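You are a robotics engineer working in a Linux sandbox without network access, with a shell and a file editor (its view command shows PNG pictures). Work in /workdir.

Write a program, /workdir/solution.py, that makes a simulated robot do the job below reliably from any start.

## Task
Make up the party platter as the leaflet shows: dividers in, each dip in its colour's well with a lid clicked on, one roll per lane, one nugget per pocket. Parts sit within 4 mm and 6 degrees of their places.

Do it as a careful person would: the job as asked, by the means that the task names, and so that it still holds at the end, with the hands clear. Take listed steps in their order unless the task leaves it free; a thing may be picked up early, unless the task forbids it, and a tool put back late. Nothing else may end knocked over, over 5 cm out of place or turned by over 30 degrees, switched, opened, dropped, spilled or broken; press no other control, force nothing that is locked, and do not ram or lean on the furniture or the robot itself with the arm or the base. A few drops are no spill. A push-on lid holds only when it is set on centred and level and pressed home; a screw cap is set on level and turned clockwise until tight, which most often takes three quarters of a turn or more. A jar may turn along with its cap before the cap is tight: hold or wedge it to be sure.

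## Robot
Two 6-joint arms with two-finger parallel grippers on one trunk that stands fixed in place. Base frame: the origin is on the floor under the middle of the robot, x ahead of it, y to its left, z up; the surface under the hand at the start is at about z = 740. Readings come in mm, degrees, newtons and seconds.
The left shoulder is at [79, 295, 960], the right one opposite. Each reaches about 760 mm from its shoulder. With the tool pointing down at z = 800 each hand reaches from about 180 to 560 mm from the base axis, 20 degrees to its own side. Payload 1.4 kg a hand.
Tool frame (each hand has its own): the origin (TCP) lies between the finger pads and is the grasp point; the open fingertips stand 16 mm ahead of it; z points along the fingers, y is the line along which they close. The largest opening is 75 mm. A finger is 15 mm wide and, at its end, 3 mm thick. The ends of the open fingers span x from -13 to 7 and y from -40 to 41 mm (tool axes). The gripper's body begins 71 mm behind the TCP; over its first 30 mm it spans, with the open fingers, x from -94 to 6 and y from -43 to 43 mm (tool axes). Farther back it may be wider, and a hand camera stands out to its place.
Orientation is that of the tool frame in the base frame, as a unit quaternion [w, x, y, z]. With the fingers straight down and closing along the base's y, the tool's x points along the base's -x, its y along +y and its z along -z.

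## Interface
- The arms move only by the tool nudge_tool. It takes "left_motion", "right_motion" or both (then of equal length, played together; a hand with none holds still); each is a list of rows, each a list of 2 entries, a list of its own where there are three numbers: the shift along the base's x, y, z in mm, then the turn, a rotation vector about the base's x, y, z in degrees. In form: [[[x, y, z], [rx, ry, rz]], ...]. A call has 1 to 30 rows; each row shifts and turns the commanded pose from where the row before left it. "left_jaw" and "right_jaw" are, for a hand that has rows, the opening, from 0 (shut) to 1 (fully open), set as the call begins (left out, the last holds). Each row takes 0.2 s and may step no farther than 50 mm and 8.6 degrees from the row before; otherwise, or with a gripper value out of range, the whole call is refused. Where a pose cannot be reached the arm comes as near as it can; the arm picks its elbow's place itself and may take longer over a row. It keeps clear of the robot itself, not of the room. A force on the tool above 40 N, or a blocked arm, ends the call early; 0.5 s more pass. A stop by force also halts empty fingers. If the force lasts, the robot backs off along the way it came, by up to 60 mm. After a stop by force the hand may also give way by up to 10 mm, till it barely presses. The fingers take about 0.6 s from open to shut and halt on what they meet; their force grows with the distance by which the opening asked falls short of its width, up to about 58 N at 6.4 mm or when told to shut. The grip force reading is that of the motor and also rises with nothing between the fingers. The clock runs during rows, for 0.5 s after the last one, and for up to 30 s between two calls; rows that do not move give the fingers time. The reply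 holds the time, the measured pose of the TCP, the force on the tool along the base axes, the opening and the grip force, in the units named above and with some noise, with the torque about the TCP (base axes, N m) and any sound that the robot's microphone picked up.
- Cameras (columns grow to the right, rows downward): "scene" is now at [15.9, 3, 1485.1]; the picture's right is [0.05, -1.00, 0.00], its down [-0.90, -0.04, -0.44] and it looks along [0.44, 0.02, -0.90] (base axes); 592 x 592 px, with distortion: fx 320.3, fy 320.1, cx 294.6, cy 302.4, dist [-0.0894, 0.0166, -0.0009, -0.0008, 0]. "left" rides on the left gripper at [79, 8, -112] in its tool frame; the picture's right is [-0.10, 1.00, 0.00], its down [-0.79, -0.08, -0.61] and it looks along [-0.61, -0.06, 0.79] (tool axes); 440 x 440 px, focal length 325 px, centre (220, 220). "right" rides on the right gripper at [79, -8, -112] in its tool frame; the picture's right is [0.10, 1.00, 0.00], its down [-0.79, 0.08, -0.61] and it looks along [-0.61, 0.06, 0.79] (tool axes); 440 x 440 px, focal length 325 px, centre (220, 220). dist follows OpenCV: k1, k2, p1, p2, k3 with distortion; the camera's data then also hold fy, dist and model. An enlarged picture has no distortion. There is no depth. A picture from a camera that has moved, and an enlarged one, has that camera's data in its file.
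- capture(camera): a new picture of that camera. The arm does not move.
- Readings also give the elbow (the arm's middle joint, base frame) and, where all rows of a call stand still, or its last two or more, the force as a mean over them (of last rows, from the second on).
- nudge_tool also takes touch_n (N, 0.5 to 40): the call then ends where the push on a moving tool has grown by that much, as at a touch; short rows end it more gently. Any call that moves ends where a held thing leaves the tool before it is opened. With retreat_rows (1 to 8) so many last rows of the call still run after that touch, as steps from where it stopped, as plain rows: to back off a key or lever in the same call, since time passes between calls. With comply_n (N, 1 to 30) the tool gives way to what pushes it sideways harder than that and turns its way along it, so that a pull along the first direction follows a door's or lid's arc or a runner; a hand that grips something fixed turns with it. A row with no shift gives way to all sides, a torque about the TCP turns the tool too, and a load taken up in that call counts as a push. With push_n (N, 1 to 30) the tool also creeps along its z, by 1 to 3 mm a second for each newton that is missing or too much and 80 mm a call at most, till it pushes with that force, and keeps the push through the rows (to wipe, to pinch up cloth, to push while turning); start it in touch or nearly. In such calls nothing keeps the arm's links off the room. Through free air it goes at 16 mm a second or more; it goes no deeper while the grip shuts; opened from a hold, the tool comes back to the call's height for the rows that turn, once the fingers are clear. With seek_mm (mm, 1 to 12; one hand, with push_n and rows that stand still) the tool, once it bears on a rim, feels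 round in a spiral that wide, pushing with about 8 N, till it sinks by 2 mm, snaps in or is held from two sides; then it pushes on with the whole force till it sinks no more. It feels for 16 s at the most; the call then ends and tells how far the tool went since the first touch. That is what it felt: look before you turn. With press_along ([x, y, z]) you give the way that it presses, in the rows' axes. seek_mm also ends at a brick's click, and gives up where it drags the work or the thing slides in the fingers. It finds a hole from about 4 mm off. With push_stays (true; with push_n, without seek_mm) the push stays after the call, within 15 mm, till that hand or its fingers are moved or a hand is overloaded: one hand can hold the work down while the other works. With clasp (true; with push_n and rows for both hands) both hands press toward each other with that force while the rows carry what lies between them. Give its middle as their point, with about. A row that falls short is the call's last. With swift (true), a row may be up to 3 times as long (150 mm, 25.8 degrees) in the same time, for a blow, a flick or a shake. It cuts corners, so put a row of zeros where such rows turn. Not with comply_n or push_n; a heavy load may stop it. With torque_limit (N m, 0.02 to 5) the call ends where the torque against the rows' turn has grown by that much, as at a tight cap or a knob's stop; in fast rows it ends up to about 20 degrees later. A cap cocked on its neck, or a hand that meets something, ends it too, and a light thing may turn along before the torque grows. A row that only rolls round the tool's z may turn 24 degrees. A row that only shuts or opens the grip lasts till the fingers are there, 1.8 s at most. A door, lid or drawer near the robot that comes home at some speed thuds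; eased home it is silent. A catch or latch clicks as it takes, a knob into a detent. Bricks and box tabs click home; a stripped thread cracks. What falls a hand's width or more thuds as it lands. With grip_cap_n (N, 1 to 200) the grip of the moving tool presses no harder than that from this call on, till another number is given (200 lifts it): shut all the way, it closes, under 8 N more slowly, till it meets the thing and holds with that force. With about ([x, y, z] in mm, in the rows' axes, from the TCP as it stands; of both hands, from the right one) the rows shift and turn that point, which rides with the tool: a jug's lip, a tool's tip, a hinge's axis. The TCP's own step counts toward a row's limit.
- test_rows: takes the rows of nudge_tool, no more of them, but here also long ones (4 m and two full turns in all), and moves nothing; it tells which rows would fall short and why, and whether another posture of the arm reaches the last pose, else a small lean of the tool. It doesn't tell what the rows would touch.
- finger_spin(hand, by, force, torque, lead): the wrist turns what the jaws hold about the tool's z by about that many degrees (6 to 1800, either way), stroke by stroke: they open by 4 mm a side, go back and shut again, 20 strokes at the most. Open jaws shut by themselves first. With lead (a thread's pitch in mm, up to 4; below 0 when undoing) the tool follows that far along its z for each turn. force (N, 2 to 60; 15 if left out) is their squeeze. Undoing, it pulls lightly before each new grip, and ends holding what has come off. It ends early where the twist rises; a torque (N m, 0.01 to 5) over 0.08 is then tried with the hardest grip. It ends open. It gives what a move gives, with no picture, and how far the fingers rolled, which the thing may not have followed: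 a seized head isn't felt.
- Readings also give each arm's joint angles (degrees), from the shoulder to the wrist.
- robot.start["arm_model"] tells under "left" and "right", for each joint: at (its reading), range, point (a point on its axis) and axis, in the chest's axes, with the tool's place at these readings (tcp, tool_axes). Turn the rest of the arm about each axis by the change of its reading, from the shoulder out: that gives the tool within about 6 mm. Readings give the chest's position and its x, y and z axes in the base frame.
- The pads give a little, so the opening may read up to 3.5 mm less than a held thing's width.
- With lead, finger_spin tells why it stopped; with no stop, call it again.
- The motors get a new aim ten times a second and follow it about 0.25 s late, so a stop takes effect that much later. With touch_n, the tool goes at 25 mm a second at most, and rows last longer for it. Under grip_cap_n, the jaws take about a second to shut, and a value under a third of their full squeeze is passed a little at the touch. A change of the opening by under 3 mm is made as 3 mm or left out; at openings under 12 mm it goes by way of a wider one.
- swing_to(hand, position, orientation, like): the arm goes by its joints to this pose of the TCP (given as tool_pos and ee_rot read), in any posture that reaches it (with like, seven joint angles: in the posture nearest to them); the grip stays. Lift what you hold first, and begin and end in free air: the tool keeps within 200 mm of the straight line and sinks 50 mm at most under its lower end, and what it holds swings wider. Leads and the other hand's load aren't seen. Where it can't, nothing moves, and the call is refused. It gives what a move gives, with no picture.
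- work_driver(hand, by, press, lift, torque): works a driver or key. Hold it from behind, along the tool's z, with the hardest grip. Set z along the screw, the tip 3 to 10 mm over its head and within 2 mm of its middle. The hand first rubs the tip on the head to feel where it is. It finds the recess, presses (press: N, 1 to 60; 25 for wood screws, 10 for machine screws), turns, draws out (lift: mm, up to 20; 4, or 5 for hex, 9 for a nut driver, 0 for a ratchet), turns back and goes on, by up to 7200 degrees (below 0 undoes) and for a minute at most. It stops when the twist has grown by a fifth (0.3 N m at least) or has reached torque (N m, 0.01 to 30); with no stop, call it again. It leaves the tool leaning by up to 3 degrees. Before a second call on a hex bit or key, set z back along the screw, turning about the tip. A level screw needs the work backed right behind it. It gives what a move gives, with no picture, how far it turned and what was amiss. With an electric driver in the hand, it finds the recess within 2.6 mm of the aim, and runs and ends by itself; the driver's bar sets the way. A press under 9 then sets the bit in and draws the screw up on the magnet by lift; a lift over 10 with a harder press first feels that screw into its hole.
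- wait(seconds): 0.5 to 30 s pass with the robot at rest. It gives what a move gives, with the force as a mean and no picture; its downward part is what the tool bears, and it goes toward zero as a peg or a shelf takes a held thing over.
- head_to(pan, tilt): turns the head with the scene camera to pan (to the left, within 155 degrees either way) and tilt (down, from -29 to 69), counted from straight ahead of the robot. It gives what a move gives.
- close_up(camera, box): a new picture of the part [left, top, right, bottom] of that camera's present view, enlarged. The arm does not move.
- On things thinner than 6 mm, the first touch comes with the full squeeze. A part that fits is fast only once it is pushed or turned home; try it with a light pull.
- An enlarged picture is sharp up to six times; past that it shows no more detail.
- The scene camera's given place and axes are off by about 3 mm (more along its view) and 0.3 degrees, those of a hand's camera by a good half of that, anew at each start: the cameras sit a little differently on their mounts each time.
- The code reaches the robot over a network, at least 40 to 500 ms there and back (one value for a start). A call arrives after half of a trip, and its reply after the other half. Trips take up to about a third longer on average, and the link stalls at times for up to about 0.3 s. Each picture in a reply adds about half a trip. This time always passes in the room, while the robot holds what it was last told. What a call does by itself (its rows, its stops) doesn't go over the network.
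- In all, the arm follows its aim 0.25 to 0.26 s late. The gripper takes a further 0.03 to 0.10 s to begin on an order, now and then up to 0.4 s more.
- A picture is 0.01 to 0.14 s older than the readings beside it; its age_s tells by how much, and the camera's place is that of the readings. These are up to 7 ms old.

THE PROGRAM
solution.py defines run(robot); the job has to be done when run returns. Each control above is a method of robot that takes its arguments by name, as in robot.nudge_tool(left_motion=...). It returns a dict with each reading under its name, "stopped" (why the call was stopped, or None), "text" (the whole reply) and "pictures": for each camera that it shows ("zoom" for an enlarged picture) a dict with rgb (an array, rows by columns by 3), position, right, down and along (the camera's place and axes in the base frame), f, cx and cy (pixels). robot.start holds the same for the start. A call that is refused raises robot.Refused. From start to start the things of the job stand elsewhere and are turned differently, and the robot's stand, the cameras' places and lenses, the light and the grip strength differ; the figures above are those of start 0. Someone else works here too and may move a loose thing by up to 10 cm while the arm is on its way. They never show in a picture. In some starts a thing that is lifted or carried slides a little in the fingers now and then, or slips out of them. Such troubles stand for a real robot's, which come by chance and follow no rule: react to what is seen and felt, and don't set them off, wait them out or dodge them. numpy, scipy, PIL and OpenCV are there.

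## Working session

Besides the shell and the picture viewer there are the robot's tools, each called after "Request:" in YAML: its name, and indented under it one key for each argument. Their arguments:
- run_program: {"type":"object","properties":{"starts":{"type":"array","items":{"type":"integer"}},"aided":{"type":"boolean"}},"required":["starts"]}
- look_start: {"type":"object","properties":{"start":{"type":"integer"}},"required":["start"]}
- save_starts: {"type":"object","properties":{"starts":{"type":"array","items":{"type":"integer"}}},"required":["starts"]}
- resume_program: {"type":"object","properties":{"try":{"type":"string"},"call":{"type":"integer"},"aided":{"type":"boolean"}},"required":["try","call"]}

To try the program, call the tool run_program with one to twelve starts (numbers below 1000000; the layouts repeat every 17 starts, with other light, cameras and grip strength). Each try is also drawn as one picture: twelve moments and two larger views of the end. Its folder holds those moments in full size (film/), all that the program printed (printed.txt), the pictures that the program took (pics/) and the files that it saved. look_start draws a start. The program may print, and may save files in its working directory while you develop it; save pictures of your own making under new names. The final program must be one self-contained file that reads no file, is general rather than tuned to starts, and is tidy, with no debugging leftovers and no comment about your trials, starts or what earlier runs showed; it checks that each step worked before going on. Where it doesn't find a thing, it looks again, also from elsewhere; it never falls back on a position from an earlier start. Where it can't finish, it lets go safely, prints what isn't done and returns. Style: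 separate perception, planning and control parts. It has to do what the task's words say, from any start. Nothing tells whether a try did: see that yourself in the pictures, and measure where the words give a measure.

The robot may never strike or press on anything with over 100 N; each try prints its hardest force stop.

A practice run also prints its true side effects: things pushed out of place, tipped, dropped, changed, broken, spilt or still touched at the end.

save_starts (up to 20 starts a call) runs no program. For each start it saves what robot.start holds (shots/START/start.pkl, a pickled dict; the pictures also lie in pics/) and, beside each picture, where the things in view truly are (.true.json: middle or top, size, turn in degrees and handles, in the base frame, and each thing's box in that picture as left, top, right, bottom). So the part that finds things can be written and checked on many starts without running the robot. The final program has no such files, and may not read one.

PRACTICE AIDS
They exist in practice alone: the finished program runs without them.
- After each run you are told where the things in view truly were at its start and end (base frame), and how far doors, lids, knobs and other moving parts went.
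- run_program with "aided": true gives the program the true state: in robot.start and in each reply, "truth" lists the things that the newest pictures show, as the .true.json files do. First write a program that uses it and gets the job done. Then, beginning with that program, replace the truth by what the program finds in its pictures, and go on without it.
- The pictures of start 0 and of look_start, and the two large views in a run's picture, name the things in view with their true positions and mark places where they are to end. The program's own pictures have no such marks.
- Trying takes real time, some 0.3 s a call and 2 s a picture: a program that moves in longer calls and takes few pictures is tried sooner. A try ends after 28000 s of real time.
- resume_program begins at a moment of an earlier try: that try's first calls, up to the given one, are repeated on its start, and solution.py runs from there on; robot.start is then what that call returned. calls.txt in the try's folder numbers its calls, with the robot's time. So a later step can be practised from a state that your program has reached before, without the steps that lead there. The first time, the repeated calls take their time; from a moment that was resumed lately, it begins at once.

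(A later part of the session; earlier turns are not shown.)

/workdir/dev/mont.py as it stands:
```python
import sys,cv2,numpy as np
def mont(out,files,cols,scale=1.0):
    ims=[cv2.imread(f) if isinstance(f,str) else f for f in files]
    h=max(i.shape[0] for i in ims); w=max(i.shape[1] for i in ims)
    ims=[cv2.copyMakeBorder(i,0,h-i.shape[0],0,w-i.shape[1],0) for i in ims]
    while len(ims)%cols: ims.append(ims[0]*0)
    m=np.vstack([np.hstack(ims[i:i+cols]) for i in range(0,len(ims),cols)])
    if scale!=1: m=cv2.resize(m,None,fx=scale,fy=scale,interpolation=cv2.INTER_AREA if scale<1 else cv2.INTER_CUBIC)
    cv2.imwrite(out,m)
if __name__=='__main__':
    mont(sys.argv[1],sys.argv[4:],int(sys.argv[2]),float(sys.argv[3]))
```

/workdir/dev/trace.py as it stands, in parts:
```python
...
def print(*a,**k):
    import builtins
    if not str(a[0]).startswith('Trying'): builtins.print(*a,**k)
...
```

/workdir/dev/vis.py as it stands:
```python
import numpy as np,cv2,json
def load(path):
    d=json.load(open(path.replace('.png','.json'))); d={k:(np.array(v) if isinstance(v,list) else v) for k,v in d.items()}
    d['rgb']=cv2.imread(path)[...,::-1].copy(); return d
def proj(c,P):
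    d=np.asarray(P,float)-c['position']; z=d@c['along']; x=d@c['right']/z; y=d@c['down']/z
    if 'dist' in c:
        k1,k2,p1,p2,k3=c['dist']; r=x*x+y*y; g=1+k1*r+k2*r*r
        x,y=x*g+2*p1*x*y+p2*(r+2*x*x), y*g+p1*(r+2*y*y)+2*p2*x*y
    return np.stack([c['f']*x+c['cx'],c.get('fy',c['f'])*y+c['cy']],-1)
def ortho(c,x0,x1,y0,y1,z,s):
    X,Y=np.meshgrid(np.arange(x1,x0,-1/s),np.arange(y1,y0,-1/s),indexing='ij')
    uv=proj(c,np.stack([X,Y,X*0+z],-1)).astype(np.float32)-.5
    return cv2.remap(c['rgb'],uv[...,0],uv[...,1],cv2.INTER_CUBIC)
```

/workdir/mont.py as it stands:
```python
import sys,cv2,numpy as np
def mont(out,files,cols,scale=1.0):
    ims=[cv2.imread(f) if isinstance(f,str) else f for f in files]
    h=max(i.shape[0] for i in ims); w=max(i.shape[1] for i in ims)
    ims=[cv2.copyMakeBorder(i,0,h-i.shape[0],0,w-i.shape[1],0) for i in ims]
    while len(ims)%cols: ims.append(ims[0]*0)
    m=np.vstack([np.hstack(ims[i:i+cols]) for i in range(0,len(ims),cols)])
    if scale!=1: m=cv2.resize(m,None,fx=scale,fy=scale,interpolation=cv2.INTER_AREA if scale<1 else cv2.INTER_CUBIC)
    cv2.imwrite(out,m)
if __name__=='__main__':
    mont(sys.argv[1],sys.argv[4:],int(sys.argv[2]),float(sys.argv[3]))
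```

View /workdir/tmp/ends064b.png

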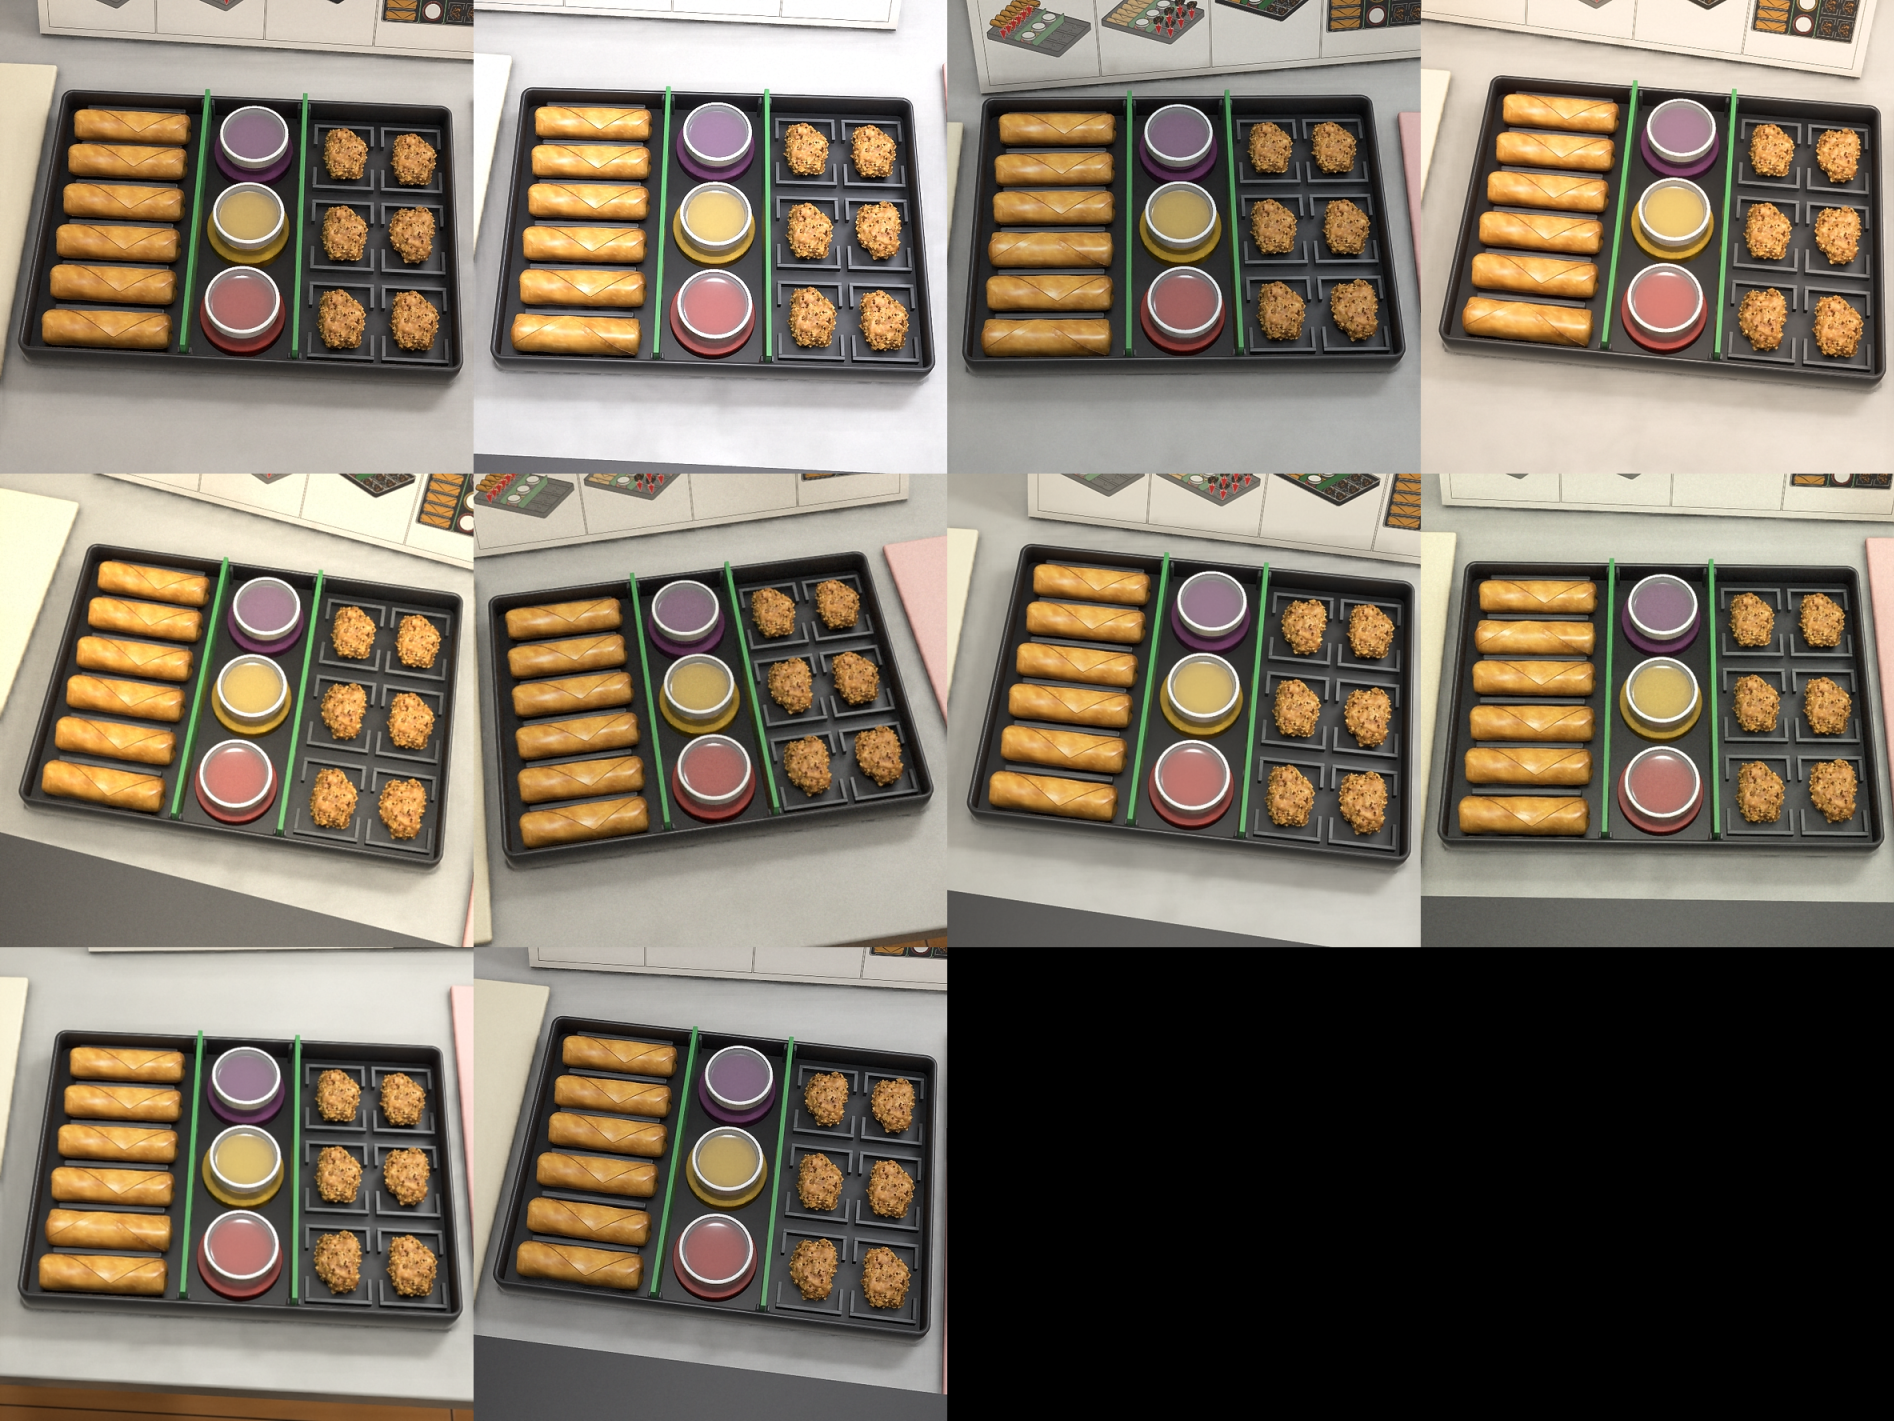

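Request:
run_program:
  starts: [1023,1024,1025,1026,1027,1028,1029]

```text
start 1023: the program ran to its end; ended at 2213 s after 984 calls; force stops 0; side effects: none; picture: runs/065_start1023/film.png
truly, at the start (base frame, mm): party platter middle [365.0, -75.0, 755.0], turned -91.0 degrees; platter divider middle [327.0, -461.0, 767.0], turned -91.0 degrees; platter divider middle [326.0, -507.0, 767.0], turned -91.0 degrees; golden spring roll middle [200.0, 301.0, 760.0], turned -87.0 degrees; golden spring roll middle [258.0, 307.0, 760.0], turned -92.0 degrees; golden spring roll middle [316.0, 301.0, 760.0], turned -89.0 degrees; golden spring roll middle [374.0, 307.0, 760.0], turned -93.0 degrees; golden spring roll middle [432.0, 301.0, 760.0], turned -88.0 degrees; golden spring roll middle [490.0, 307.0, 760.0], turned -91.0 degrees; golden nugget middle [200.0, 170.0, 759.0], turned -85.0 degrees; golden nugget middle [258.0, 178.0, 759.0], turned -96.0 degrees; golden nugget middle [316.0, 170.0, 759.0], turned 92.0 degrees; golden nugget middle [388.0, 147.0, 759.0], turned -63.0 degrees; golden nugget middle [616.0, 183.0, 751.0], turned 11.0 degrees; golden nugget middle [479.0, 198.0, 759.0], turned 156.0 degrees; chilli dip cup middle [353.0, -317.0, 764.0], turned -93.0 degrees
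truly, at the end (base frame, mm): party platter middle [365.0, -75.0, 755.0], turned -91.0 degrees; platter divider middle [365.0, -117.0, 765.0], turned -91.0 degrees; platter divider middle [365.0, -33.0, 765.0], turned -91.0 degrees; golden spring roll middle [268.0, 31.0, 758.0], turned -90.0 degrees; golden spring roll middle [425.0, 31.0, 758.0], turned -90.0 degrees; golden spring roll middle [385.0, 31.0, 758.0], turned -91.0 degrees; golden spring roll middle [346.0, 31.0, 758.0], turned -90.0 degrees; golden spring roll middle [307.0, 31.0, 758.0], turned -91.0 degrees; golden spring roll middle [464.0, 30.0, 758.0], turned -90.0 degrees; golden nugget middle [290.0, -151.0, 757.0], turned -6.0 degrees; golden nugget middle [442.0, -213.0, 757.0], turned 179.0 degrees; golden nugget middle [366.0, -211.0, 757.0], turned -1.0 degrees; golden nugget middle [287.0, -211.0, 757.0], turned -3.0 degrees; golden nugget middle [365.0, -152.0, 757.0], turned -3.0 degrees; golden nugget middle [444.0, -153.0, 757.0], turned -2.0 degrees; chilli dip cup middle [287.0, -75.0, 762.0], turned -93.0 degrees
Trying anew: the right arm was stopped: stopped in row 4 (right hand): the held thing left the tool; the commanded pose is now the measured one
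The platter is made up.

start 1024: the program ran to its end; ended at 1708 s after 773 calls; force stops 0; side effects: party roll1 broken; picture: runs/065_start1024/film.png
truly, at the start (base frame, mm): party platter middle [317.0, 20.0, 755.0], turned -88.0 degrees; platter divider middle [339.0, -377.0, 767.0], turned -89.0 degrees; platter divider middle [340.0, -423.0, 767.0], turned -89.0 degrees; golden spring roll middle [189.0, 436.0, 760.0], turned -85.0 degrees; golden spring roll middle [246.0, 444.0, 760.0], turned -90.0 degrees; golden spring roll middle [305.0, 440.0, 760.0], turned -87.0 degrees; golden spring roll middle [362.0, 448.0, 760.0], turned -91.0 degrees; golden spring roll middle [421.0, 443.0, 760.0], turned -86.0 degrees; golden spring roll middle [531.0, 478.0, 756.0], turned 137.0 degrees; golden nugget middle [193.0, 305.0, 759.0], turned -83.0 degrees; golden nugget middle [251.0, 315.0, 759.0], turned -94.0 degrees; golden nugget middle [309.0, 309.0, 759.0], turned 94.0 degrees; golden nugget middle [367.0, 319.0, 759.0], turned -85.0 degrees; golden nugget middle [425.0, 313.0, 759.0], turned 88.0 degrees; golden nugget middle [479.0, 354.0, 759.0], turned 97.0 degrees; chilli dip cup middle [327.0, -223.0, 764.0], turned -89.0 degrees
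truly, at the end (base frame, mm): party platter middle [317.0, 20.0, 755.0], turned -88.0 degrees; platter divider middle [315.0, 62.0, 765.0], turned -88.0 degrees; platter divider middle [318.0, -22.0, 765.0], turned -88.0 degrees; golden spring roll middle [214.0, 123.0, 758.0], turned -87.0 degrees; golden spring roll middle [294.0, 124.0, 757.0], turned 93.0 degrees; golden spring roll middle [372.0, 126.0, 758.0], turned -87.0 degrees; golden spring roll middle [332.0, 125.0, 758.0], turned -88.0 degrees; golden spring roll middle [409.0, 129.0, 758.0], turned -88.0 degrees; golden spring roll middle [254.0, 122.0, 758.0], turned 93.0 degrees; golden nugget middle [242.0, -62.0, 757.0], turned 0.0 degrees; golden nugget middle [401.0, -112.0, 757.0], turned -176.0 degrees; golden nugget middle [322.0, -59.0, 757.0], turned -177.0 degrees; golden nugget middle [399.0, -55.0, 757.0], turned 1.0 degrees; golden nugget middle [244.0, -119.0, 757.0], turned 0.0 degrees; golden nugget middle [324.0, -117.0, 757.0], turned -178.0 degrees; chilli dip cup middle [239.0, 16.0, 762.0], turned -86.0 degrees
Trying anew: the left arm was stopped: stopped in row 13 (left hand): the held thing left the tool; the commanded pose is now the measured one
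Trying anew: the fingers missed the roll
The platter is made up.

start 1025: the program ran to its end; ended at 1478 s after 687 calls; force stops 0; side effects: none; picture: runs/065_start1025/film.png
truly, at the start (base frame, mm): party platter middle [342.0, 49.0, 755.0], turned -89.0 degrees; platter divider middle [345.0, -343.0, 767.0], turned -90.0 degrees; platter divider middle [345.0, -389.0, 767.0], turned -90.0 degrees; golden spring roll middle [179.0, 472.0, 760.0], turned 108.0 degrees; golden spring roll middle [241.0, 430.0, 760.0], turned -88.0 degrees; golden spring roll middle [299.0, 428.0, 760.0], turned -85.0 degrees; golden spring roll middle [356.0, 438.0, 760.0], turned -89.0 degrees; golden spring roll middle [415.0, 435.0, 760.0], turned -84.0 degrees; golden spring roll middle [531.0, 482.0, 752.0], turned 119.0 degrees; golden nugget middle [192.0, 290.0, 759.0], turned -81.0 degrees; golden nugget middle [249.0, 301.0, 759.0], turned -92.0 degrees; golden nugget middle [307.0, 297.0, 759.0], turned 96.0 degrees; golden nugget middle [365.0, 309.0, 759.0], turned -83.0 degrees; golden nugget middle [472.0, 347.0, 759.0], turned -7.0 degrees; golden nugget middle [563.0, 336.0, 751.0], turned 159.0 degrees; chilli dip cup middle [335.0, -189.0, 764.0], turned -90.0 degrees
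truly, at the end (base frame, mm): party platter middle [342.0, 49.0, 755.0], turned -89.0 degrees; platter divider middle [341.0, 91.0, 765.0], turned -89.0 degrees; platter divider middle [342.0, 7.0, 765.0], turned -89.0 degrees; golden spring roll middle [242.0, 152.0, 758.0], turned -90.0 degrees; golden spring roll middle [321.0, 154.0, 758.0], turned -90.0 degrees; golden spring roll middle [399.0, 155.0, 758.0], turned -89.0 degrees; golden spring roll middle [360.0, 154.0, 758.0], turned -90.0 degrees; golden spring roll middle [439.0, 157.0, 758.0], turned -89.0 degrees; golden spring roll middle [280.0, 154.0, 758.0], turned 91.0 degrees; golden nugget middle [266.0, -33.0, 757.0], turned -1.0 degrees; golden nugget middle [343.0, -31.0, 757.0], turned -179.0 degrees; golden nugget middle [266.0, -90.0, 757.0], turned -177.0 degrees; golden nugget middle [344.0, -87.0, 757.0], turned -1.0 degrees; golden nugget middle [420.0, -86.0, 757.0], turned -2.0 degrees; golden nugget middle [422.0, -29.0, 757.0], turned -179.0 degrees; chilli dip cup middle [264.0, 48.0, 762.0], turned -88.0 degrees
Trying anew: the fingers missed the lid
Trying anew: no lid is found that can be put in
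Trying anew: no lid is found that can be put in
Trying anew: no lid is found that can be put in
Trying anew: no lid is found that can be put in
Trying anew: no lid is found that can be put in
Trying anew: no lid is found that can be put in
Trying anew: no lid is found that can be put in
Trying anew: no lid is found that can be put in
Trying anew: no lid is found that can be put in
Not done: lid 3

start 1026: the program ran to its end; ended at 1753 s after 801 calls; force stops 0; side effects: none; picture: runs/065_start1026/film.png
truly, at the start (base frame, mm): party platter middle [347.0, 46.0, 755.0], turned -93.0 degrees; platter divider middle [338.0, -362.0, 767.0], turned -86.0 degrees; platter divider middle [342.0, -408.0, 767.0], turned -86.0 degrees; golden spring roll middle [183.0, 421.0, 760.0], turned -85.0 degrees; golden spring roll middle [241.0, 428.0, 760.0], turned -90.0 degrees; golden spring roll middle [299.0, 424.0, 760.0], turned -87.0 degrees; golden spring roll middle [357.0, 432.0, 760.0], turned -91.0 degrees; golden spring roll middle [415.0, 428.0, 760.0], turned -86.0 degrees; golden spring roll middle [509.0, 462.0, 759.0], turned -33.0 degrees; golden nugget middle [187.0, 332.0, 759.0], turned -88.0 degrees; golden nugget middle [183.0, 269.0, 759.0], turned 169.0 degrees; golden nugget middle [302.0, 270.0, 759.0], turned 177.0 degrees; golden nugget middle [346.0, 340.0, 759.0], turned -175.0 degrees; golden nugget middle [419.0, 297.0, 759.0], turned 88.0 degrees; golden nugget middle [632.0, 260.0, 751.0], turned -89.0 degrees; chilli dip cup middle [317.0, -210.0, 764.0], turned -86.0 degrees
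truly, at the end (base frame, mm): party platter middle [347.0, 46.0, 755.0], turned -93.0 degrees; platter divider middle [344.0, 4.0, 765.0], turned -93.0 degrees; platter divider middle [349.0, 88.0, 765.0], turned -93.0 degrees; golden spring roll middle [255.0, 156.0, 758.0], turned -93.0 degrees; golden spring roll middle [332.0, 153.0, 758.0], turned -93.0 degrees; golden spring roll middle [373.0, 149.0, 758.0], turned -93.0 degrees; golden spring roll middle [451.0, 146.0, 758.0], turned -93.0 degrees; golden spring roll middle [412.0, 149.0, 758.0], turned -93.0 degrees; golden spring roll middle [294.0, 154.0, 758.0], turned -93.0 degrees; golden nugget middle [266.0, -30.0, 757.0], turned -6.0 degrees; golden nugget middle [420.0, -35.0, 757.0], turned 178.0 degrees; golden nugget middle [341.0, -90.0, 757.0], turned 178.0 degrees; golden nugget middle [416.0, -94.0, 757.0], turned 179.0 degrees; golden nugget middle [263.0, -85.0, 757.0], turned 179.0 degrees; golden nugget middle [342.0, -33.0, 757.0], turned -6.0 degrees; chilli dip cup middle [269.0, 49.0, 762.0], turned -88.0 degrees
Trying anew: the left arm was stopped: stopped in row 8 (left hand): the held thing left the tool; the commanded pose is now the measured one
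The platter is made up.

start 1027: the program ran to its end; ended at 1905 s after 876 calls; force stops 0; side effects: none; picture: runs/065_start1027/film.png
truly, at the start (base frame, mm): party platter middle [463.0, -53.0, 755.0], turned -91.0 degrees; platter divider middle [445.0, -443.0, 767.0], turned -90.0 degrees; platter divider middle [445.0, -489.0, 767.0], turned -90.0 degrees; golden spring roll middle [293.0, 340.0, 760.0], turned -88.0 degrees; golden spring roll middle [351.0, 346.0, 760.0], turned -93.0 degrees; golden spring roll middle [409.0, 339.0, 760.0], turned -90.0 degrees; golden spring roll middle [467.0, 345.0, 760.0], turned -94.0 degrees; golden spring roll middle [539.0, 376.0, 760.0], turned 96.0 degrees; golden spring roll middle [626.0, 333.0, 758.0], turned 151.0 degrees; golden nugget middle [292.0, 209.0, 759.0], turned -86.0 degrees; golden nugget middle [350.0, 217.0, 759.0], turned -97.0 degrees; golden nugget middle [408.0, 208.0, 759.0], turned 91.0 degrees; golden nugget middle [468.0, 201.0, 759.0], turned 89.0 degrees; golden nugget middle [524.0, 207.0, 759.0], turned 85.0 degrees; golden nugget middle [598.0, 230.0, 759.0], turned 11.0 degrees; chilli dip cup middle [435.0, -289.0, 764.0], turned -90.0 degrees
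truly, at the end (base frame, mm): party platter middle [463.0, -53.0, 755.0], turned -91.0 degrees; platter divider middle [463.0, -11.0, 765.0], turned -91.0 degrees; platter divider middle [461.0, -95.0, 765.0], turned -91.0 degrees; golden spring roll middle [447.0, 53.0, 758.0], turned -90.0 degrees; golden spring roll middle [564.0, 49.0, 758.0], turned -92.0 degrees; golden spring roll middle [523.0, 51.0, 758.0], turned -92.0 degrees; golden spring roll middle [485.0, 51.0, 758.0], turned -91.0 degrees; golden spring roll middle [405.0, 54.0, 758.0], turned 87.0 degrees; golden spring roll middle [366.0, 56.0, 758.0], turned 88.0 degrees; golden nugget middle [538.0, -189.0, 757.0], turned 180.0 degrees; golden nugget middle [459.0, -188.0, 757.0], turned -178.0 degrees; golden nugget middle [383.0, -187.0, 757.0], turned 0.0 degrees; golden nugget middle [541.0, -134.0, 757.0], turned -4.0 degrees; golden nugget middle [461.0, -130.0, 757.0], turned -1.0 degrees; golden nugget middle [385.0, -129.0, 757.0], turned -1.0 degrees; chilli dip cup middle [385.0, -52.0, 762.0], turned -92.0 degrees
The platter is made up.

start 1028: the program ran to its end; ended at 1587 s after 749 calls; force stops 0; side effects: none; picture: runs/065_start1028/film.png
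truly, at the start (base frame, mm): party platter middle [400.0, 34.0, 755.0], turned -90.0 degrees; platter divider middle [395.0, -343.0, 767.0], turned -90.0 degrees; platter divider middle [395.0, -389.0, 767.0], turned -90.0 degrees; golden spring roll middle [250.0, 401.0, 760.0], turned -87.0 degrees; golden spring roll middle [308.0, 407.0, 760.0], turned -92.0 degrees; golden spring roll middle [366.0, 401.0, 760.0], turned -89.0 degrees; golden spring roll middle [375.0, 492.0, 753.0], turned 0.0 degrees; golden spring roll middle [493.0, 469.0, 760.0], turned 85.0 degrees; golden nugget middle [250.0, 270.0, 759.0], turned -85.0 degrees; golden nugget middle [308.0, 278.0, 759.0], turned -96.0 degrees; golden nugget middle [366.0, 270.0, 759.0], turned 92.0 degrees; golden nugget middle [429.0, 381.0, 759.0], turned 159.0 degrees; golden nugget middle [633.0, 299.0, 751.0], turned -97.0 degrees; golden nugget middle [562.0, 306.0, 759.0], turned 83.0 degrees; chilli dip cup middle [385.0, -189.0, 764.0], turned -90.0 degrees; mustard dip cup middle [480.0, -189.0, 764.0], turned -90.0 degrees
truly, at the end (base frame, mm): party platter middle [400.0, 34.0, 755.0], turned -90.0 degrees; platter divider middle [400.0, -8.0, 765.0], turned -90.0 degrees; platter divider middle [399.0, 76.0, 765.0], turned -90.0 degrees; golden spring roll middle [460.0, 140.0, 758.0], turned -90.0 degrees; golden spring roll middle [420.0, 139.0, 758.0], turned -90.0 degrees; golden spring roll middle [498.0, 139.0, 758.0], turned -90.0 degrees; golden spring roll middle [381.0, 140.0, 758.0], turned -90.0 degrees; golden spring roll middle [340.0, 140.0, 758.0], turned 88.0 degrees; golden spring roll middle [302.0, 140.0, 758.0], turned -91.0 degrees; golden nugget middle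 [322.0, -102.0, 757.0], turned 1.0 degrees; golden nugget middle [478.0, -43.0, 757.0], turned -176.0 degrees; golden nugget middle [399.0, -44.0, 757.0], turned -178.0 degrees; golden nugget middle [477.0, -103.0, 757.0], turned 179.0 degrees; golden nugget middle [322.0, -44.0, 757.0], turned 0.0 degrees; golden nugget middle [401.0, -101.0, 757.0], turned 1.0 degrees; chilli dip cup middle [322.0, 34.0, 762.0], turned -87.0 degrees
The platter is made up.

start 1029: the program ran to its end; ended at 1833 s after 820 calls; force stops 0; side effects: none; picture: runs/065_start1029/film.png
truly, at the start (base frame, mm): party platter middle [400.0, -16.0, 755.0], turned -90.0 degrees; platter divider middle [389.0, -405.0, 767.0], turned -88.0 degrees; platter divider middle [391.0, -451.0, 767.0], turned -88.0 degrees; golden spring roll middle [299.0, 443.0, 752.0], turned -1.0 degrees; golden spring roll middle [304.0, 357.0, 760.0], turned -92.0 degrees; golden spring roll middle [362.0, 351.0, 760.0], turned -89.0 degrees; golden spring roll middle [420.0, 357.0, 760.0], turned -93.0 degrees; golden spring roll middle [478.0, 351.0, 760.0], turned -88.0 degrees; golden spring roll middle [536.0, 358.0, 760.0], turned -91.0 degrees; golden nugget middle [237.0, 309.0, 759.0], turned 138.0 degrees; golden nugget middle [294.0, 236.0, 759.0], turned -1.0 degrees; golden nugget middle [362.0, 220.0, 759.0], turned 92.0 degrees; golden nugget middle [420.0, 228.0, 759.0], turned -87.0 degrees; golden nugget middle [564.0, 243.0, 759.0], turned -162.0 degrees; golden nugget middle [768.0, 246.0, 751.0], turned 137.0 degrees; chilli dip cup middle [373.0, -252.0, 764.0], turned -88.0 degrees
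truly, at the end (base frame, mm): party platter middle [400.0, -16.0, 755.0], turned -90.0 degrees; platter divider middle [399.0, -58.0, 765.0], turned -90.0 degrees; platter divider middle [400.0, 26.0, 765.0], turned -90.0 degrees; golden spring roll middle [301.0, 89.0, 758.0], turned -90.0 degrees; golden spring roll middle [421.0, 88.0, 758.0], turned -90.0 degrees; golden spring roll middle [499.0, 90.0, 758.0], turned -91.0 degrees; golden spring roll middle [343.0, 89.0, 758.0], turned -90.0 degrees; golden spring roll middle [380.0, 90.0, 758.0], turned -90.0 degrees; golden spring roll middle [459.0, 90.0, 758.0], turned -90.0 degrees; golden nugget middle [399.0, -94.0, 757.0], turned 1.0 degrees; golden nugget middle [479.0, -95.0, 757.0], turned -3.0 degrees; golden nugget middle [478.0, -152.0, 757.0], turned -3.0 degrees; golden nugget middle [324.0, -151.0, 757.0], turned 1.0 degrees; golden nugget middle [401.0, -153.0, 757.0], turned -178.0 degrees; golden nugget middle [323.0, -95.0, 757.0], turned -180.0 degrees; chilli dip cup middle [322.0, -17.0, 762.0], turned -87.0 degrees
The platter is made up.
```

```bash
cd /workdir; ls runs/065_start1025/pics | wc -l; python3 - <<'E'
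import glob,re,sys
sys.path[:0]=['/workdir/dev']
from mont import mont
d='/workdir/runs/065_start1025'
f=sorted(glob.glob(d+'/pics/*.png'),key=lambda x:int(re.findall(r'(\d+)_\w+.png',x)[0]))
print(' '.join(x.split('/')[-1][:-4] for x in f[60:150]))
mont('/workdir/tmp/a.png',[x for x in f if 'zoom' in x][-3:],3,0.9)
E
```

```text
274
312_right 321_right 338_zoom 339_zoom 340_zoom 341_zoom 342_zoom 343_zoom 344_zoom 345_zoom 346_zoom 349_left 364_left 374_left 376_left 389_left 400_left 403_left 415_left 426_left 429_left 441_left 452_left 455_left 469_left 479_left 482_left 496_left 507_left 510_zoom 511_zoom 512_zoom 514_left 525_left 538_left 541_left 554_left 569_left 572_left 585_left 596_left 598_left 611_left 622_left 625_left 639_left 649_left 651_left 665_left 675_left 677_left 689_left 700_left 702_left 714_left 724_left 727_zoom 728_zoom 729_zoom 730_zoom 731_zoom 733_zoom 734_zoom 735_zoom 736_zoom 737_zoom 738_zoom 739_zoom 740_zoom 741_zoom 742_zoom 743_zoom 744_zoom 745_zoom 746_zoom 747_zoom 748_zoom
```

View /workdir/tmp/a.png

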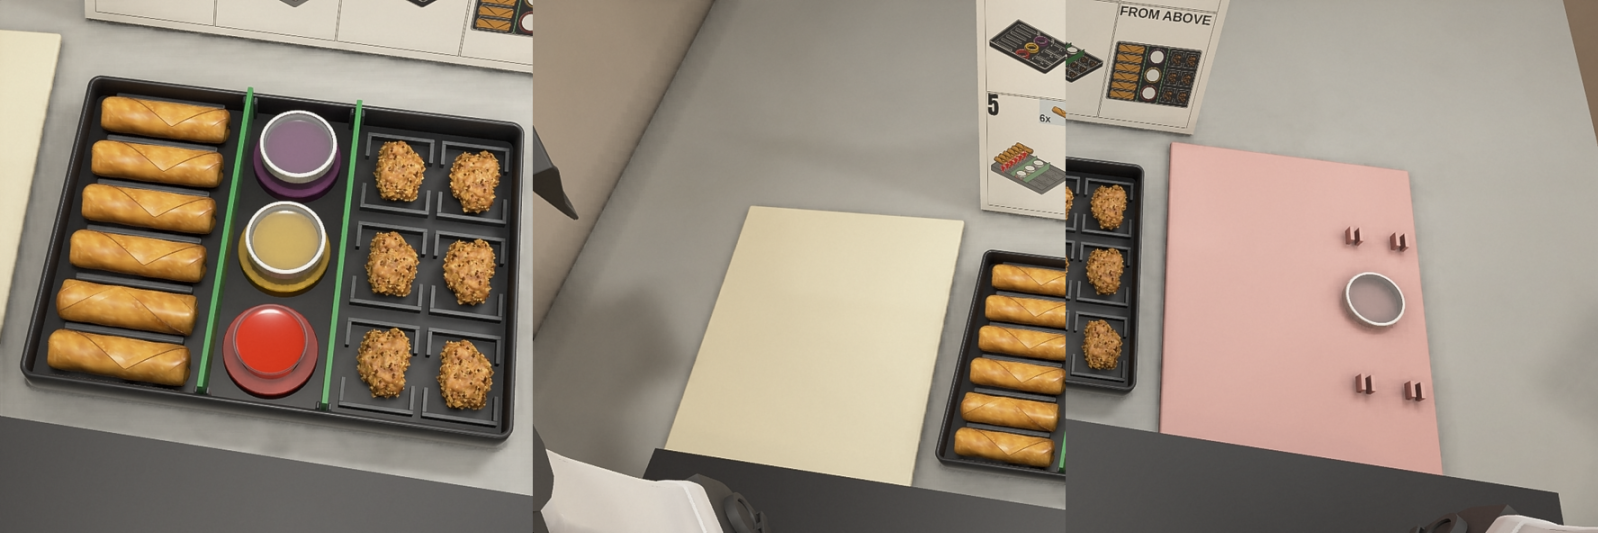

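```bash
cd /workdir; grep -n -i "clip" src/*.py | grep -v "np.clip"; cat src/70_room.py; cat src/90_job.py
```

```text
src/30_parts.py:92:CLIP_RAIL = box((-110, -8, -19), (110, 8, -6))     # holds the clips in which a divider stands at first
src/40_views.py:212:    inner = best.clip(1, len(offsets) - 2)
src/60_table.py:24:        self.boards, self.leaflet, self.clips, self.parts = [], None, [], []
src/70_room.py:66:        for clip in table.clips:
src/70_room.py:67:            self.add(apply(clip, CLIP_RAIL))
src/90_job.py:92:        table.clips = [table.resting(DIVIDER, divider.pose)[0] for divider in table.parts_of(DIVIDER)]
# ======================================================================================
# Planning: where a hand fits
# ======================================================================================

CARRY_HEIGHT = TABLE + 60      # above everything that lies on the table
HALF_TABLE = 640.0             # the hands stay within this much to either side of the middle between the boards


def finger_points(shut, opened):
    """Points on both fingers, from the pads at one opening to the backs at a wider one."""
    points = []
    for z in (16, 13, 9, 4, -2, -9, -17, -26, -38, -52, -66):
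        back = np.interp(z, (-70, -25, 2, 14, 16), (-70, -42, -16, -7, -4))
        front = np.interp(z, (11, 16), (8, 5))
        thickness = np.interp(z, (-66, -53, -30, -5, 11, 16), (24, 22, 13, 4.6, 3, 2))
        xs = np.linspace(back, front, 5)
        points += [(x, side * y, z) for x in xs for side in (-1, 1) for y in (shut / 2 + 1, opened / 2 + thickness)]
    return np.array(points)


CAMERA_POINTS = np.vstack([lathe((15, -21), (26, -5), (24, 12)), [(0, 0, -26)]])[:, ::-1] * [-1, 1, 1] + [86, 0, -129]
BODY_POINTS = np.vstack([surface((-98, -52, -104), (10, 52, -68), 14), CAMERA_POINTS,
                         lathe((38, -125), (55, -150), (75, -175), (70, -220)) - [WRIST_TO_TCP[0], 0, 0]])


def hand_points(shut, opened):
    return np.vstack([finger_points(shut, opened), BODY_POINTS])


def guarded_points(gap):
    """The edges of the boxes around a hand that the robot keeps clear of its own body."""
    boxes = [((-9, 7), gap / 2 + 3.3, (-20, 16)), ((-52, 6.5), gap / 2 + 13.8, (-51, -22)),
             ((-85, 6), gap / 2 + 24, (-68, -51)), ((-94, 6), 43, (-101, -71))]
    edges = [combinations(xs, (-y, y), np.linspace(*zs, 7)).T for xs, y, zs in boxes]
    return np.vstack(edges + [CAMERA_POINTS])


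def strain(model, tools, gap):
    """How awkward some tool poses are for an arm; infinite where it cannot take them."""
    q = model.joints(tools)
    low, high = JOINT_LOW + np.maximum(-model.offsets - 1, 0), JOINT_HIGH - np.maximum(model.offsets - 1, 0)
    slack = np.nan_to_num(np.minimum(q - low, high - q), nan=-1)
    stretch = 6 * ramp(np.nan_to_num(q[..., 2]), 62, JOINT_LOW[2]) ** 2
    cost = np.where(slack.min(-1) > 0, (ramp(slack, 14, 0) ** 2).sum(-1) + stretch, np.inf)
    near = np.isfinite(cost) & (tools[..., 0, 3] < PLATE_HIGH[0] + 200)
    points = apply(forward(model.hand, q[near]), guarded_points(gap))
    from_plate = np.linalg.norm(np.maximum(np.maximum(PLATE_LOW - points, points - PLATE_HIGH), 0), axis=-1)
    from_arm = np.linalg.norm((points - shoulder(model.hand))[..., :2], axis=-1) - 62
    room = np.minimum(from_plate, from_arm).min(-1, initial=np.inf)
    cost[near] += np.where(room > 8, ramp(room, 20, 8) ** 2, np.inf)
    return cost


class Room:
    """A map of how high things reach, in cells of one mm."""
    LOW, HIGH = np.array([60, -760]), np.array([1000, 760])

    def __init__(self, table, without=None):
        self.cells = np.full(self.HIGH - self.LOW, TABLE, np.float32)
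        self.widened = {}
        for board in table.boards:
            self.add(apply(board, box((*-BOARD_HALF, 0), (*BOARD_HALF, BOARD))))
        middle = np.mean([board[1, 3] for board in table.boards])
        for side in (-1, 1):
            self.fence(middle + side * HALF_TABLE, side)
        for clip in table.clips:
            self.add(apply(clip, CLIP_RAIL))
        self.add_relief(table.platter, block([*PLATTER_HALF, 0]), platter_relief)
        self.add_relief(table.leaflet, LEAFLET, lambda points: np.interp(points[..., 0], *LEAFLET[:3, ::2].T, 0, 0)
                        * (abs(points[..., 1]) < LEAFLET[:, 1].max()))
        for part in table.parts:
            if part is not without:
                self.add(part.corners)

    def window(self, points):
        low, high = (np.clip(v[:2], self.LOW, self.HIGH).astype(int) for v in (points.min(0) - 2, points.max(0) + 3))
        (a, b), (c, d) = low - self.LOW, high - self.LOW
        return self.cells[a:c, b:d], low, high

    def add(self, corners):
        cells, low, _ = self.window(corners)
        if cells.size:
            body = np.zeros(cells.shape, np.float32)
            outline = cv2.convexHull((corners[:, 1::-1] - low[::-1]).astype(np.float32))[:, 0]
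            fill(body, outline, float(corners[:, 2].max()))
            np.maximum(cells, body, out=cells)

    def fence(self, y, side):
        """Bars everything to one side of a line."""
        self.cells[:, (np.arange(self.LOW[1], self.HIGH[1]) - y) * side > 0] = 2 * TABLE

    def add_relief(self, pose, corners, relief):
        cells, low, high = self.window(apply(pose, corners))
        points = apply(inverse(pose), ground_grid(low + 0.5, high, TABLE, 1))
        np.maximum(cells, TABLE + relief(points).astype(np.float32), out=cells)

    def height(self, points, margin):
        """The highest thing within a margin of each point."""
        if margin not in self.widened:
            disc = cv2.getStructuringElement(cv2.MORPH_ELLIPSE if margin < 6 else cv2.MORPH_RECT, (2 * margin + 1,) * 2)
            self.widened[margin] = cv2.dilate(self.cells, disc)
        at = (np.clip(points[..., :2], self.LOW, self.HIGH - 1) - self.LOW).astype(int)
        return self.widened[margin][at[..., 0], at[..., 1]]

    def clearance(self, poses, points, margin):
        """How far a body stays above everything, at each of some poses."""
        points = apply(poses, points)
        return (points[..., 2] - self.height(points, margin)).min(-1)


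def way_out(tool):
    """The line along which open fingers come and go: upward, clear of the plate, and along their pads."""
    closing = tool[..., :3, 1]
    wish = UP + [0.6, 0, 0] * ramp(apply(tool, [[0, 0, FINGER_TIP]])[..., 0] - PLATE_HIGH[0], 45, 20)
    return unit(wish - closing * (closing * wish).sum(-1, keepdims=True))


def hovering(tool, foot):
    """The pose on the way out at which a part's foot has risen to the carrying height."""
    way = way_out(tool)
    return shifted(tool, way * np.maximum(CARRY_HEIGHT - foot, 30) / way[..., 2:])


def route(model, room, start, end, points, gap):
    """Joint angles that lead from one posture to another with the hand's points in free air.

    The way keeps well ahead of the plate. An arm that starts beyond its limits has a few steps to get back within them.
    """
    ends = model.true_pose(np.array([start, end]))
    count = int(max(norm(difference(*ends)[:3]) / 22, abs(end - start).max() / 5)) + 3
    t = np.linspace(0, 1, count)[:, None]
    direct = model.true_pose(start + (end - start) * t)
    lowest = apply(direct, points)[..., 2].min(1, keepdims=True)
    floor, bulge = min(lowest[0, 0], lowest[-1, 0]), np.minimum(1.4 * np.sin(np.pi * t), 1)
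    inward = (shoulder(model.hand) + [290, 0, 0] - direct[:, :3, 3]) * [1, 1, 0]
    for rise, pull in ((0, 0), (0, 0.15), (35, 0), (35, 0.3), (90, 0), (90, 0.4), (90, 0.8), (160, 0.8)):
        tools = shifted(direct, UP * np.maximum(floor + rise * bulge - lowest, 0) + pull * bulge * inward)
        tools[1:-1, 0, 3] = np.maximum(tools[1:-1, 0, 3], PLATE_HIGH[0] + 60)
        able = np.isfinite(strain(model, tools[:-1], gap))
        if able[1 if able[0] else 3:].all():
            clearance = room.clearance(tools, points, 12)
            if clearance.min() >= min(6, clearance[0], clearance[-1]):
                return model.joints(tools[1:])
    return None


def lookout(model, room, target, yaw, tilt=0.0, distance=280.0):
    """A tool pose, as near to the wish as may be, from which the hand's camera sees a point past the fingers."""
    turn, nod, lean, farther = combinations(range(-60, 61, 10), range(-40, 31, 10), (-20, 0, 20), (-0.25, 0, 0.25, 0.5))
    R = pointing(yaw + turn, tilt + nod, lean)
    ahead = model.mount[:3, 3] + np.outer(distance * (1 + farther), model.mount[:3, :3] @ [0, -0.17, 1])
    tools = frame(target - (R @ ahead[..., None])[..., 0], R)
    cost = (turn / 30) ** 2 + (nod / 25) ** 2 + (lean / 20) ** 2 + (farther / 0.25) ** 2 + 2 * strain(model, tools, FULL_GAP)
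    points = hand_points(FULL_GAP, FULL_GAP)
    cost[(room.clearance(tools, points, 25) < 20) | (apply(tools, points)[..., 2].min(1) < CARRY_HEIGHT)] = np.inf
    return tools[cost.argmin()] if np.isfinite(cost.min()) else None


# ======================================================================================
# The job
# ======================================================================================

class Job:
    ALLOWED = np.array([4.0, 6.0])     # mm and degrees off a place
    TRIES_PER_PLACE = 6

    def __init__(self, robot):
        self.calibration = Calibration()
        self.table = Table(self.calibration)
        self.arms = {hand: Arm(robot, hand, self.calibration) for hand in SIDE}
        self.cameras = Cameras(robot, self.arms, self.table)
        self.hands = Hands(self.arms, self.table, self.cameras)
        self.steps_behind, self.setbacks, self.patience = set(), 0, 30

    # ---- looking

    def find_platter(self):
        """Gives a close view of the platter, after searching the whole table for it if need be."""
        view = self.cameras.platter()
        if self.table.sight(view):
            return view
        old = self.table.platter
        self.calibration.loosen_platter(10, 3, search_platter(self.cameras.overview()))
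        self.table.carry_along(old)
        view = self.cameras.platter()
        if not self.table.sight(view):
            raise Setback("the platter is not to be seen")
        return view

    def survey(self):
        """Brings the knowledge of the table up to date, from the scene camera."""
        table = self.table
        for arm in self.arms.values():
            self.hands.park(arm)
        held = self.hands.load and self.hands.load.move.part
        if held:
            held.pose = self.arms[self.hands.load.move.hand].pose @ self.hands.load.held
        views = [self.find_platter(), *self.cameras.sides()]
        table.forget(table.review(views, [part for part in table.parts if part is not held]))
        for kind in table.missing():
            table.search(kind, views)
        return views

    def search_closely(self, views):
        """Looks for missing parts with the hands' cameras, first where the scene camera sees least."""
        table = self.table
        spots = [(x, board[1, 3] + y) for x in (195, 640, 420) for y in (70, -70) for board in table.boards]
        for x, y in spots + [(x, table.platter[1, 3]) for x in (195, 400)]:
            left = y > table.platter[1, 3]
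            if any(kind.food == left for kind in table.missing()) or table.missing() and x == 420:
                arm = self.arms["left" if left else "right"]
                view = self.hands.look_at(arm, np.array([x, y, TABLE + 15]), 0, -30 if x < 300 else 0)
                views += [view] * bool(view)
                for kind in table.missing():
                    table.search(kind, views[-1:])
        if CUP in table.missing():
            table.search_fallen(views)
        for kind in table.missing():
            table.search(kind, views, leniency=0.3)

    def calibrate(self, arm):
        """Learns an arm's errors from views of the platter; they count only if it stayed in place."""
        for _ in range(3):
            before = copy.deepcopy(vars(self.calibration))
            centre = self.table.platter[:3, 3] + UP * 10
            bearing = np.arctan2(*(centre - shoulder(arm.hand))[1::-1]) / DEG
            views = (self.hands.look_at(arm, centre, bearing + yaw * SIDE[arm.hand], tilt, distance)
                     for yaw, tilt, distance in ((0, 0, 300), (55, 10, 250), (-50, 0, 300), (-10, -20, 300)))
            sights = sum(bool(view) and self.table.sight(view) for view in views)
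            self.hands.park(arm)
            if self.table.sight(self.cameras.platter()) and sights >= 3:
                return
            vars(self.calibration).update(before)
            self.survey()
        raise Setback(f"the {arm.hand} camera does not find the platter")

    def get_ready(self):
        table = self.table
        for arm in self.arms.values():
            arm.follow(np.linspace(arm.joints, PARKED, 12)[1:], 35, FULL_GAP)
        overview = self.cameras.overview()
        self.calibration.loosen_platter(10, 3, search_platter(overview))
        table.read_ring_colours(self.find_platter())
        table.boards, table.leaflet = search_furniture(overview, table.platter)
        for arm in self.arms.values():
            self.calibrate(arm)
        table.boards, table.leaflet = search_furniture(self.cameras.overview(), table.platter)
        table.boards = [BOARD_PATTERN.refine(view, board) for view, board in zip(self.cameras.sides(), table.boards)]
        self.search_closely(self.survey())
        table.clips = [table.resting(DIVIDER, divider.pose)[0] for divider in table.parts_of(DIVIDER)]

    # ---- doing

    def in_place(self, place, leniency=1.0):
        """Whether a place holds its part: with a good margin at no leniency, just within the allowance at full."""
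        part = self.table.occupant(place)
        limits = place.kind.near_enough + leniency * np.maximum(self.ALLOWED - place.kind.near_enough, 0)
        return bool(part) and self.table.suits(part, place) and all(self.table.miss(part, place) < limits)

    def seated(self, place):
        """Less margin will do after some tries, and once the job has gone on to a later step."""
        leniency = max(ramp(place.tries, 2, 5), 0.7 * (place.kind in self.steps_behind))
        return self.in_place(place, leniency) and not place.balked

    def done(self, place):
        return place.clicked if place.kind is LID else self.seated(place)

    def open_places(self, kind):
        places = self.table.places_of(kind)
        if kind is LID:
            places = [place for place, well in zip(places, self.table.places_of(CUP)) if self.in_place(well)]
        return [place for place in places if not self.done(place) and place.tries < self.TRIES_PER_PLACE]

    def advance(self, places):
        """Does one thing toward filling some places; tells whether there was any."""
        place, planner = places[0], Planner(self.table, self.setbacks)
        if place.kind is LID and self.seated(place):
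            lid = self.table.occupant(place)
            place.clicked = self.hands.press(lid, *planner.press(lid))
            place.balked = not place.clicked
            return True
        move = planner.next_move([place for place in places if not self.seated(place)])
        if not move:
            return False
        if self.hands.approach(move, 0.2 + 0.2 * ramp(self.setbacks, 2, 6)) and Planner(self.table).still_possible(move):
            self.carry_out(move)
        else:
            self.setbacks += 0.5
        return True

    def carry_out(self, move):
        if not move.width:
            self.hands.rake(move)
            self.search_closely(self.survey())
        elif move.place and self.seated(move.place) and not move.part.kind.food:
            move.place.tries += 1
        else:
            self.hands.take(move)
            if move.place:
                move.place.tries += 1
                move.place.balked = False
            self.deliver(move, move.goal)

    def deliver(self, move, goal):
        """Puts the load down; a lid may go home with that already."""
        self.hands.put(goal)
        if move.place and move.part.kind is LID:
            move.place.clicked = self.arms[move.hand].clicked
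        self.hands.check_put(move)

    def recover(self, setback):
        print("Trying anew:", setback)
        self.setbacks += 1
        self.hands.check_load()
        views = self.survey()
        if self.hands.load:
            self.unload(self.hands.load)
        else:
            self.search_closely(views)

    def unload(self, load):
        """Takes a load on to its place if it can still get there, or else back, or else to any free spot."""
        move, planner = load.move, Planner(self.table)
        goal = move.goal if load.goal is None else self.table.platter @ load.goal
        load.attempts += 1
        if load.attempts > 2 or not planner.still_reachable(move, goal):
            refuge = planner.refuge(move, load.held) if load.attempts > 3 else None
            goal = load.origin if refuge is None else refuge
        self.deliver(move, goal)

    def do_step(self, kind):
        """Works on the places of one kind until all are filled, or it runs out of tries or of moves."""
        self.setbacks, setback, idle = 0, None, 0
        for _ in range(6 * kind.count + 8):
            try:
                if setback:
                    self.recover(setback)
                elif not self.open_places(kind):
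                    self.survey()
                places, setback = self.open_places(kind), None
                if not places or idle == 3:
                    return
                if not self.advance(places):
                    idle += 1
                    raise Setback(f"no {kind.name} is found that can be put in")
            except Setback as error:
                setback, self.patience = error, self.patience - 1
                if not self.patience:
                    raise

    def work(self):
        for tries_left in (2, 1, 0):
            try:
                self.get_ready()
                break
            except Setback:
                if not tries_left:
                    raise
        for _ in range(3):
            for kind, _ in LEAFLET_STEPS:
                if self.open_places(kind):
                    self.do_step(kind)
                self.steps_behind.add(kind)

    def report(self):
        undone = [place for place in self.table.places
                  if not (self.done(place) or place.kind is not LID and self.in_place(place))]
        for place in undone:
            print(f"Not done: {place.kind.name} {self.table.places_of(place.kind).index(place) + 1}")
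        if not undone:
            print("The platter is made up.")


def run(robot):
    job = Job(robot)
    try:
        job.work()
    except Setback as setback:
        print("Giving up:", setback)
    finally:
        job.hands.leave()
        job.report()
```

```bash
cd /workdir; python3 - <<'E'
import glob,re,json,numpy as np,cv2
from PIL import Image
d='/workdir/runs/065_start1025'
f=sorted(glob.glob(d+'/pics/*.png'),key=lambda x:int(re.findall(r'(\d+)_\w+.png',x)[0]))
print(' '.join(x.split('/')[-1][:-4] for x in f[18:62]))
z=[x for x in f if 'zoom' in x][-1]; print(open(z[:-3]+'json').read()[:500])
E
grep -n "def proj\|def ortho\|def load" -A6 dev/vis.py | head -40
```

```text
041_zoom 042_zoom 043_zoom 046_left 050_right 069_right 070_left 071_zoom 086_right 087_left 088_zoom 092_right 109_right 110_left 111_zoom 124_right 125_left 127_zoom 133_zoom 134_zoom 135_zoom 137_right 152_right 166_right 168_right 181_right 193_right 196_right 209_right 220_right 223_zoom 224_zoom 225_zoom 227_right 240_right 252_right 262_right 283_right 296_zoom 297_zoom 298_zoom 300_right 312_right 321_right
{"position": [14.6, 9.1, 1484.5], "right": [0.1483, -0.9889, 0.0], "down": [-0.8925, -0.1338, -0.4308], "along": [0.426, 0.0639, -0.9025], "f": 859.6, "cx": -123.5, "cy": 271.5, "age_s": 0.128}
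2:def load(path):
3-    d=json.load(open(path.replace('.png','.json'))); d={k:(np.array(v) if isinstance(v,list) else v) for k,v in d.items()}
4-    d['rgb']=cv2.imread(path)[...,::-1].copy(); return d
5:def proj(c,P):
6-    d=np.asarray(P,float)-c['position']; z=d@c['along']; x=d@c['right']/z; y=d@c['down']/z
7-    if 'dist' in c:
8-        k1,k2,p1,p2,k3=c['dist']; r=x*x+y*y; g=1+k1*r+k2*r*r
9-        x,y=x*g+2*p1*x*y+p2*(r+2*x*x), y*g+p1*(r+2*y*y)+2*p2*x*y
10-    return np.stack([c['f']*x+c['cx'],c.get('fy',c['f'])*y+c['cy']],-1)
11:def ortho(c,x0,x1,y0,y1,z,s):
12-    X,Y=np.meshgrid(np.arange(x1,x0,-1/s),np.arange(y1,y0,-1/s),indexing='ij')
13-    uv=proj(c,np.stack([X,Y,X*0+z],-1)).astype(np.float32)-.5
14-    return cv2.remap(c['rgb'],uv[...,0],uv[...,1],cv2.INTER_CUBIC)
```

```bash
cd /workdir/dev; python3 - <<'E'
from mont import mont
d='/workdir/runs/065_start1025/pics/'
mont('/workdir/tmp/a.png',[d+x+'.png' for x in('225_zoom','283_right','298_zoom','092_right','312_right','321_right')],3,0.9)
E
sed -n 250,275p ../runs/065_start1025/calls.txt | tr '\n' ';'
```

```text
250 560.2 s nudge_tool;251 563.3 s nudge_tool;252 568.5 s nudge_tool;253 568.7 s close_up;254 569.0 s close_up;255 569.3 s close_up;256 576.1 s nudge_tool;257 576.3 s capture;258 578.8 s nudge_tool;259 581.3 s nudge_tool;260 583.4 s nudge_tool;261 584.7 s nudge_tool;262 586.0 s nudge_tool;263 588.1 s nudge_tool;264 589.6 s nudge_tool;265 592.5 s nudge_tool;266 595.7 s nudge_tool;267 601.8 s nudge_tool;268 602.0 s capture;269 604.2 s nudge_tool;270 606.3 s nudge_tool;271 607.8 s nudge_tool;272 609.4 s nudge_tool;273 611.5 s nudge_tool;274 613.0 s nudge_tool;275 614.9 s nudge_tool;
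```

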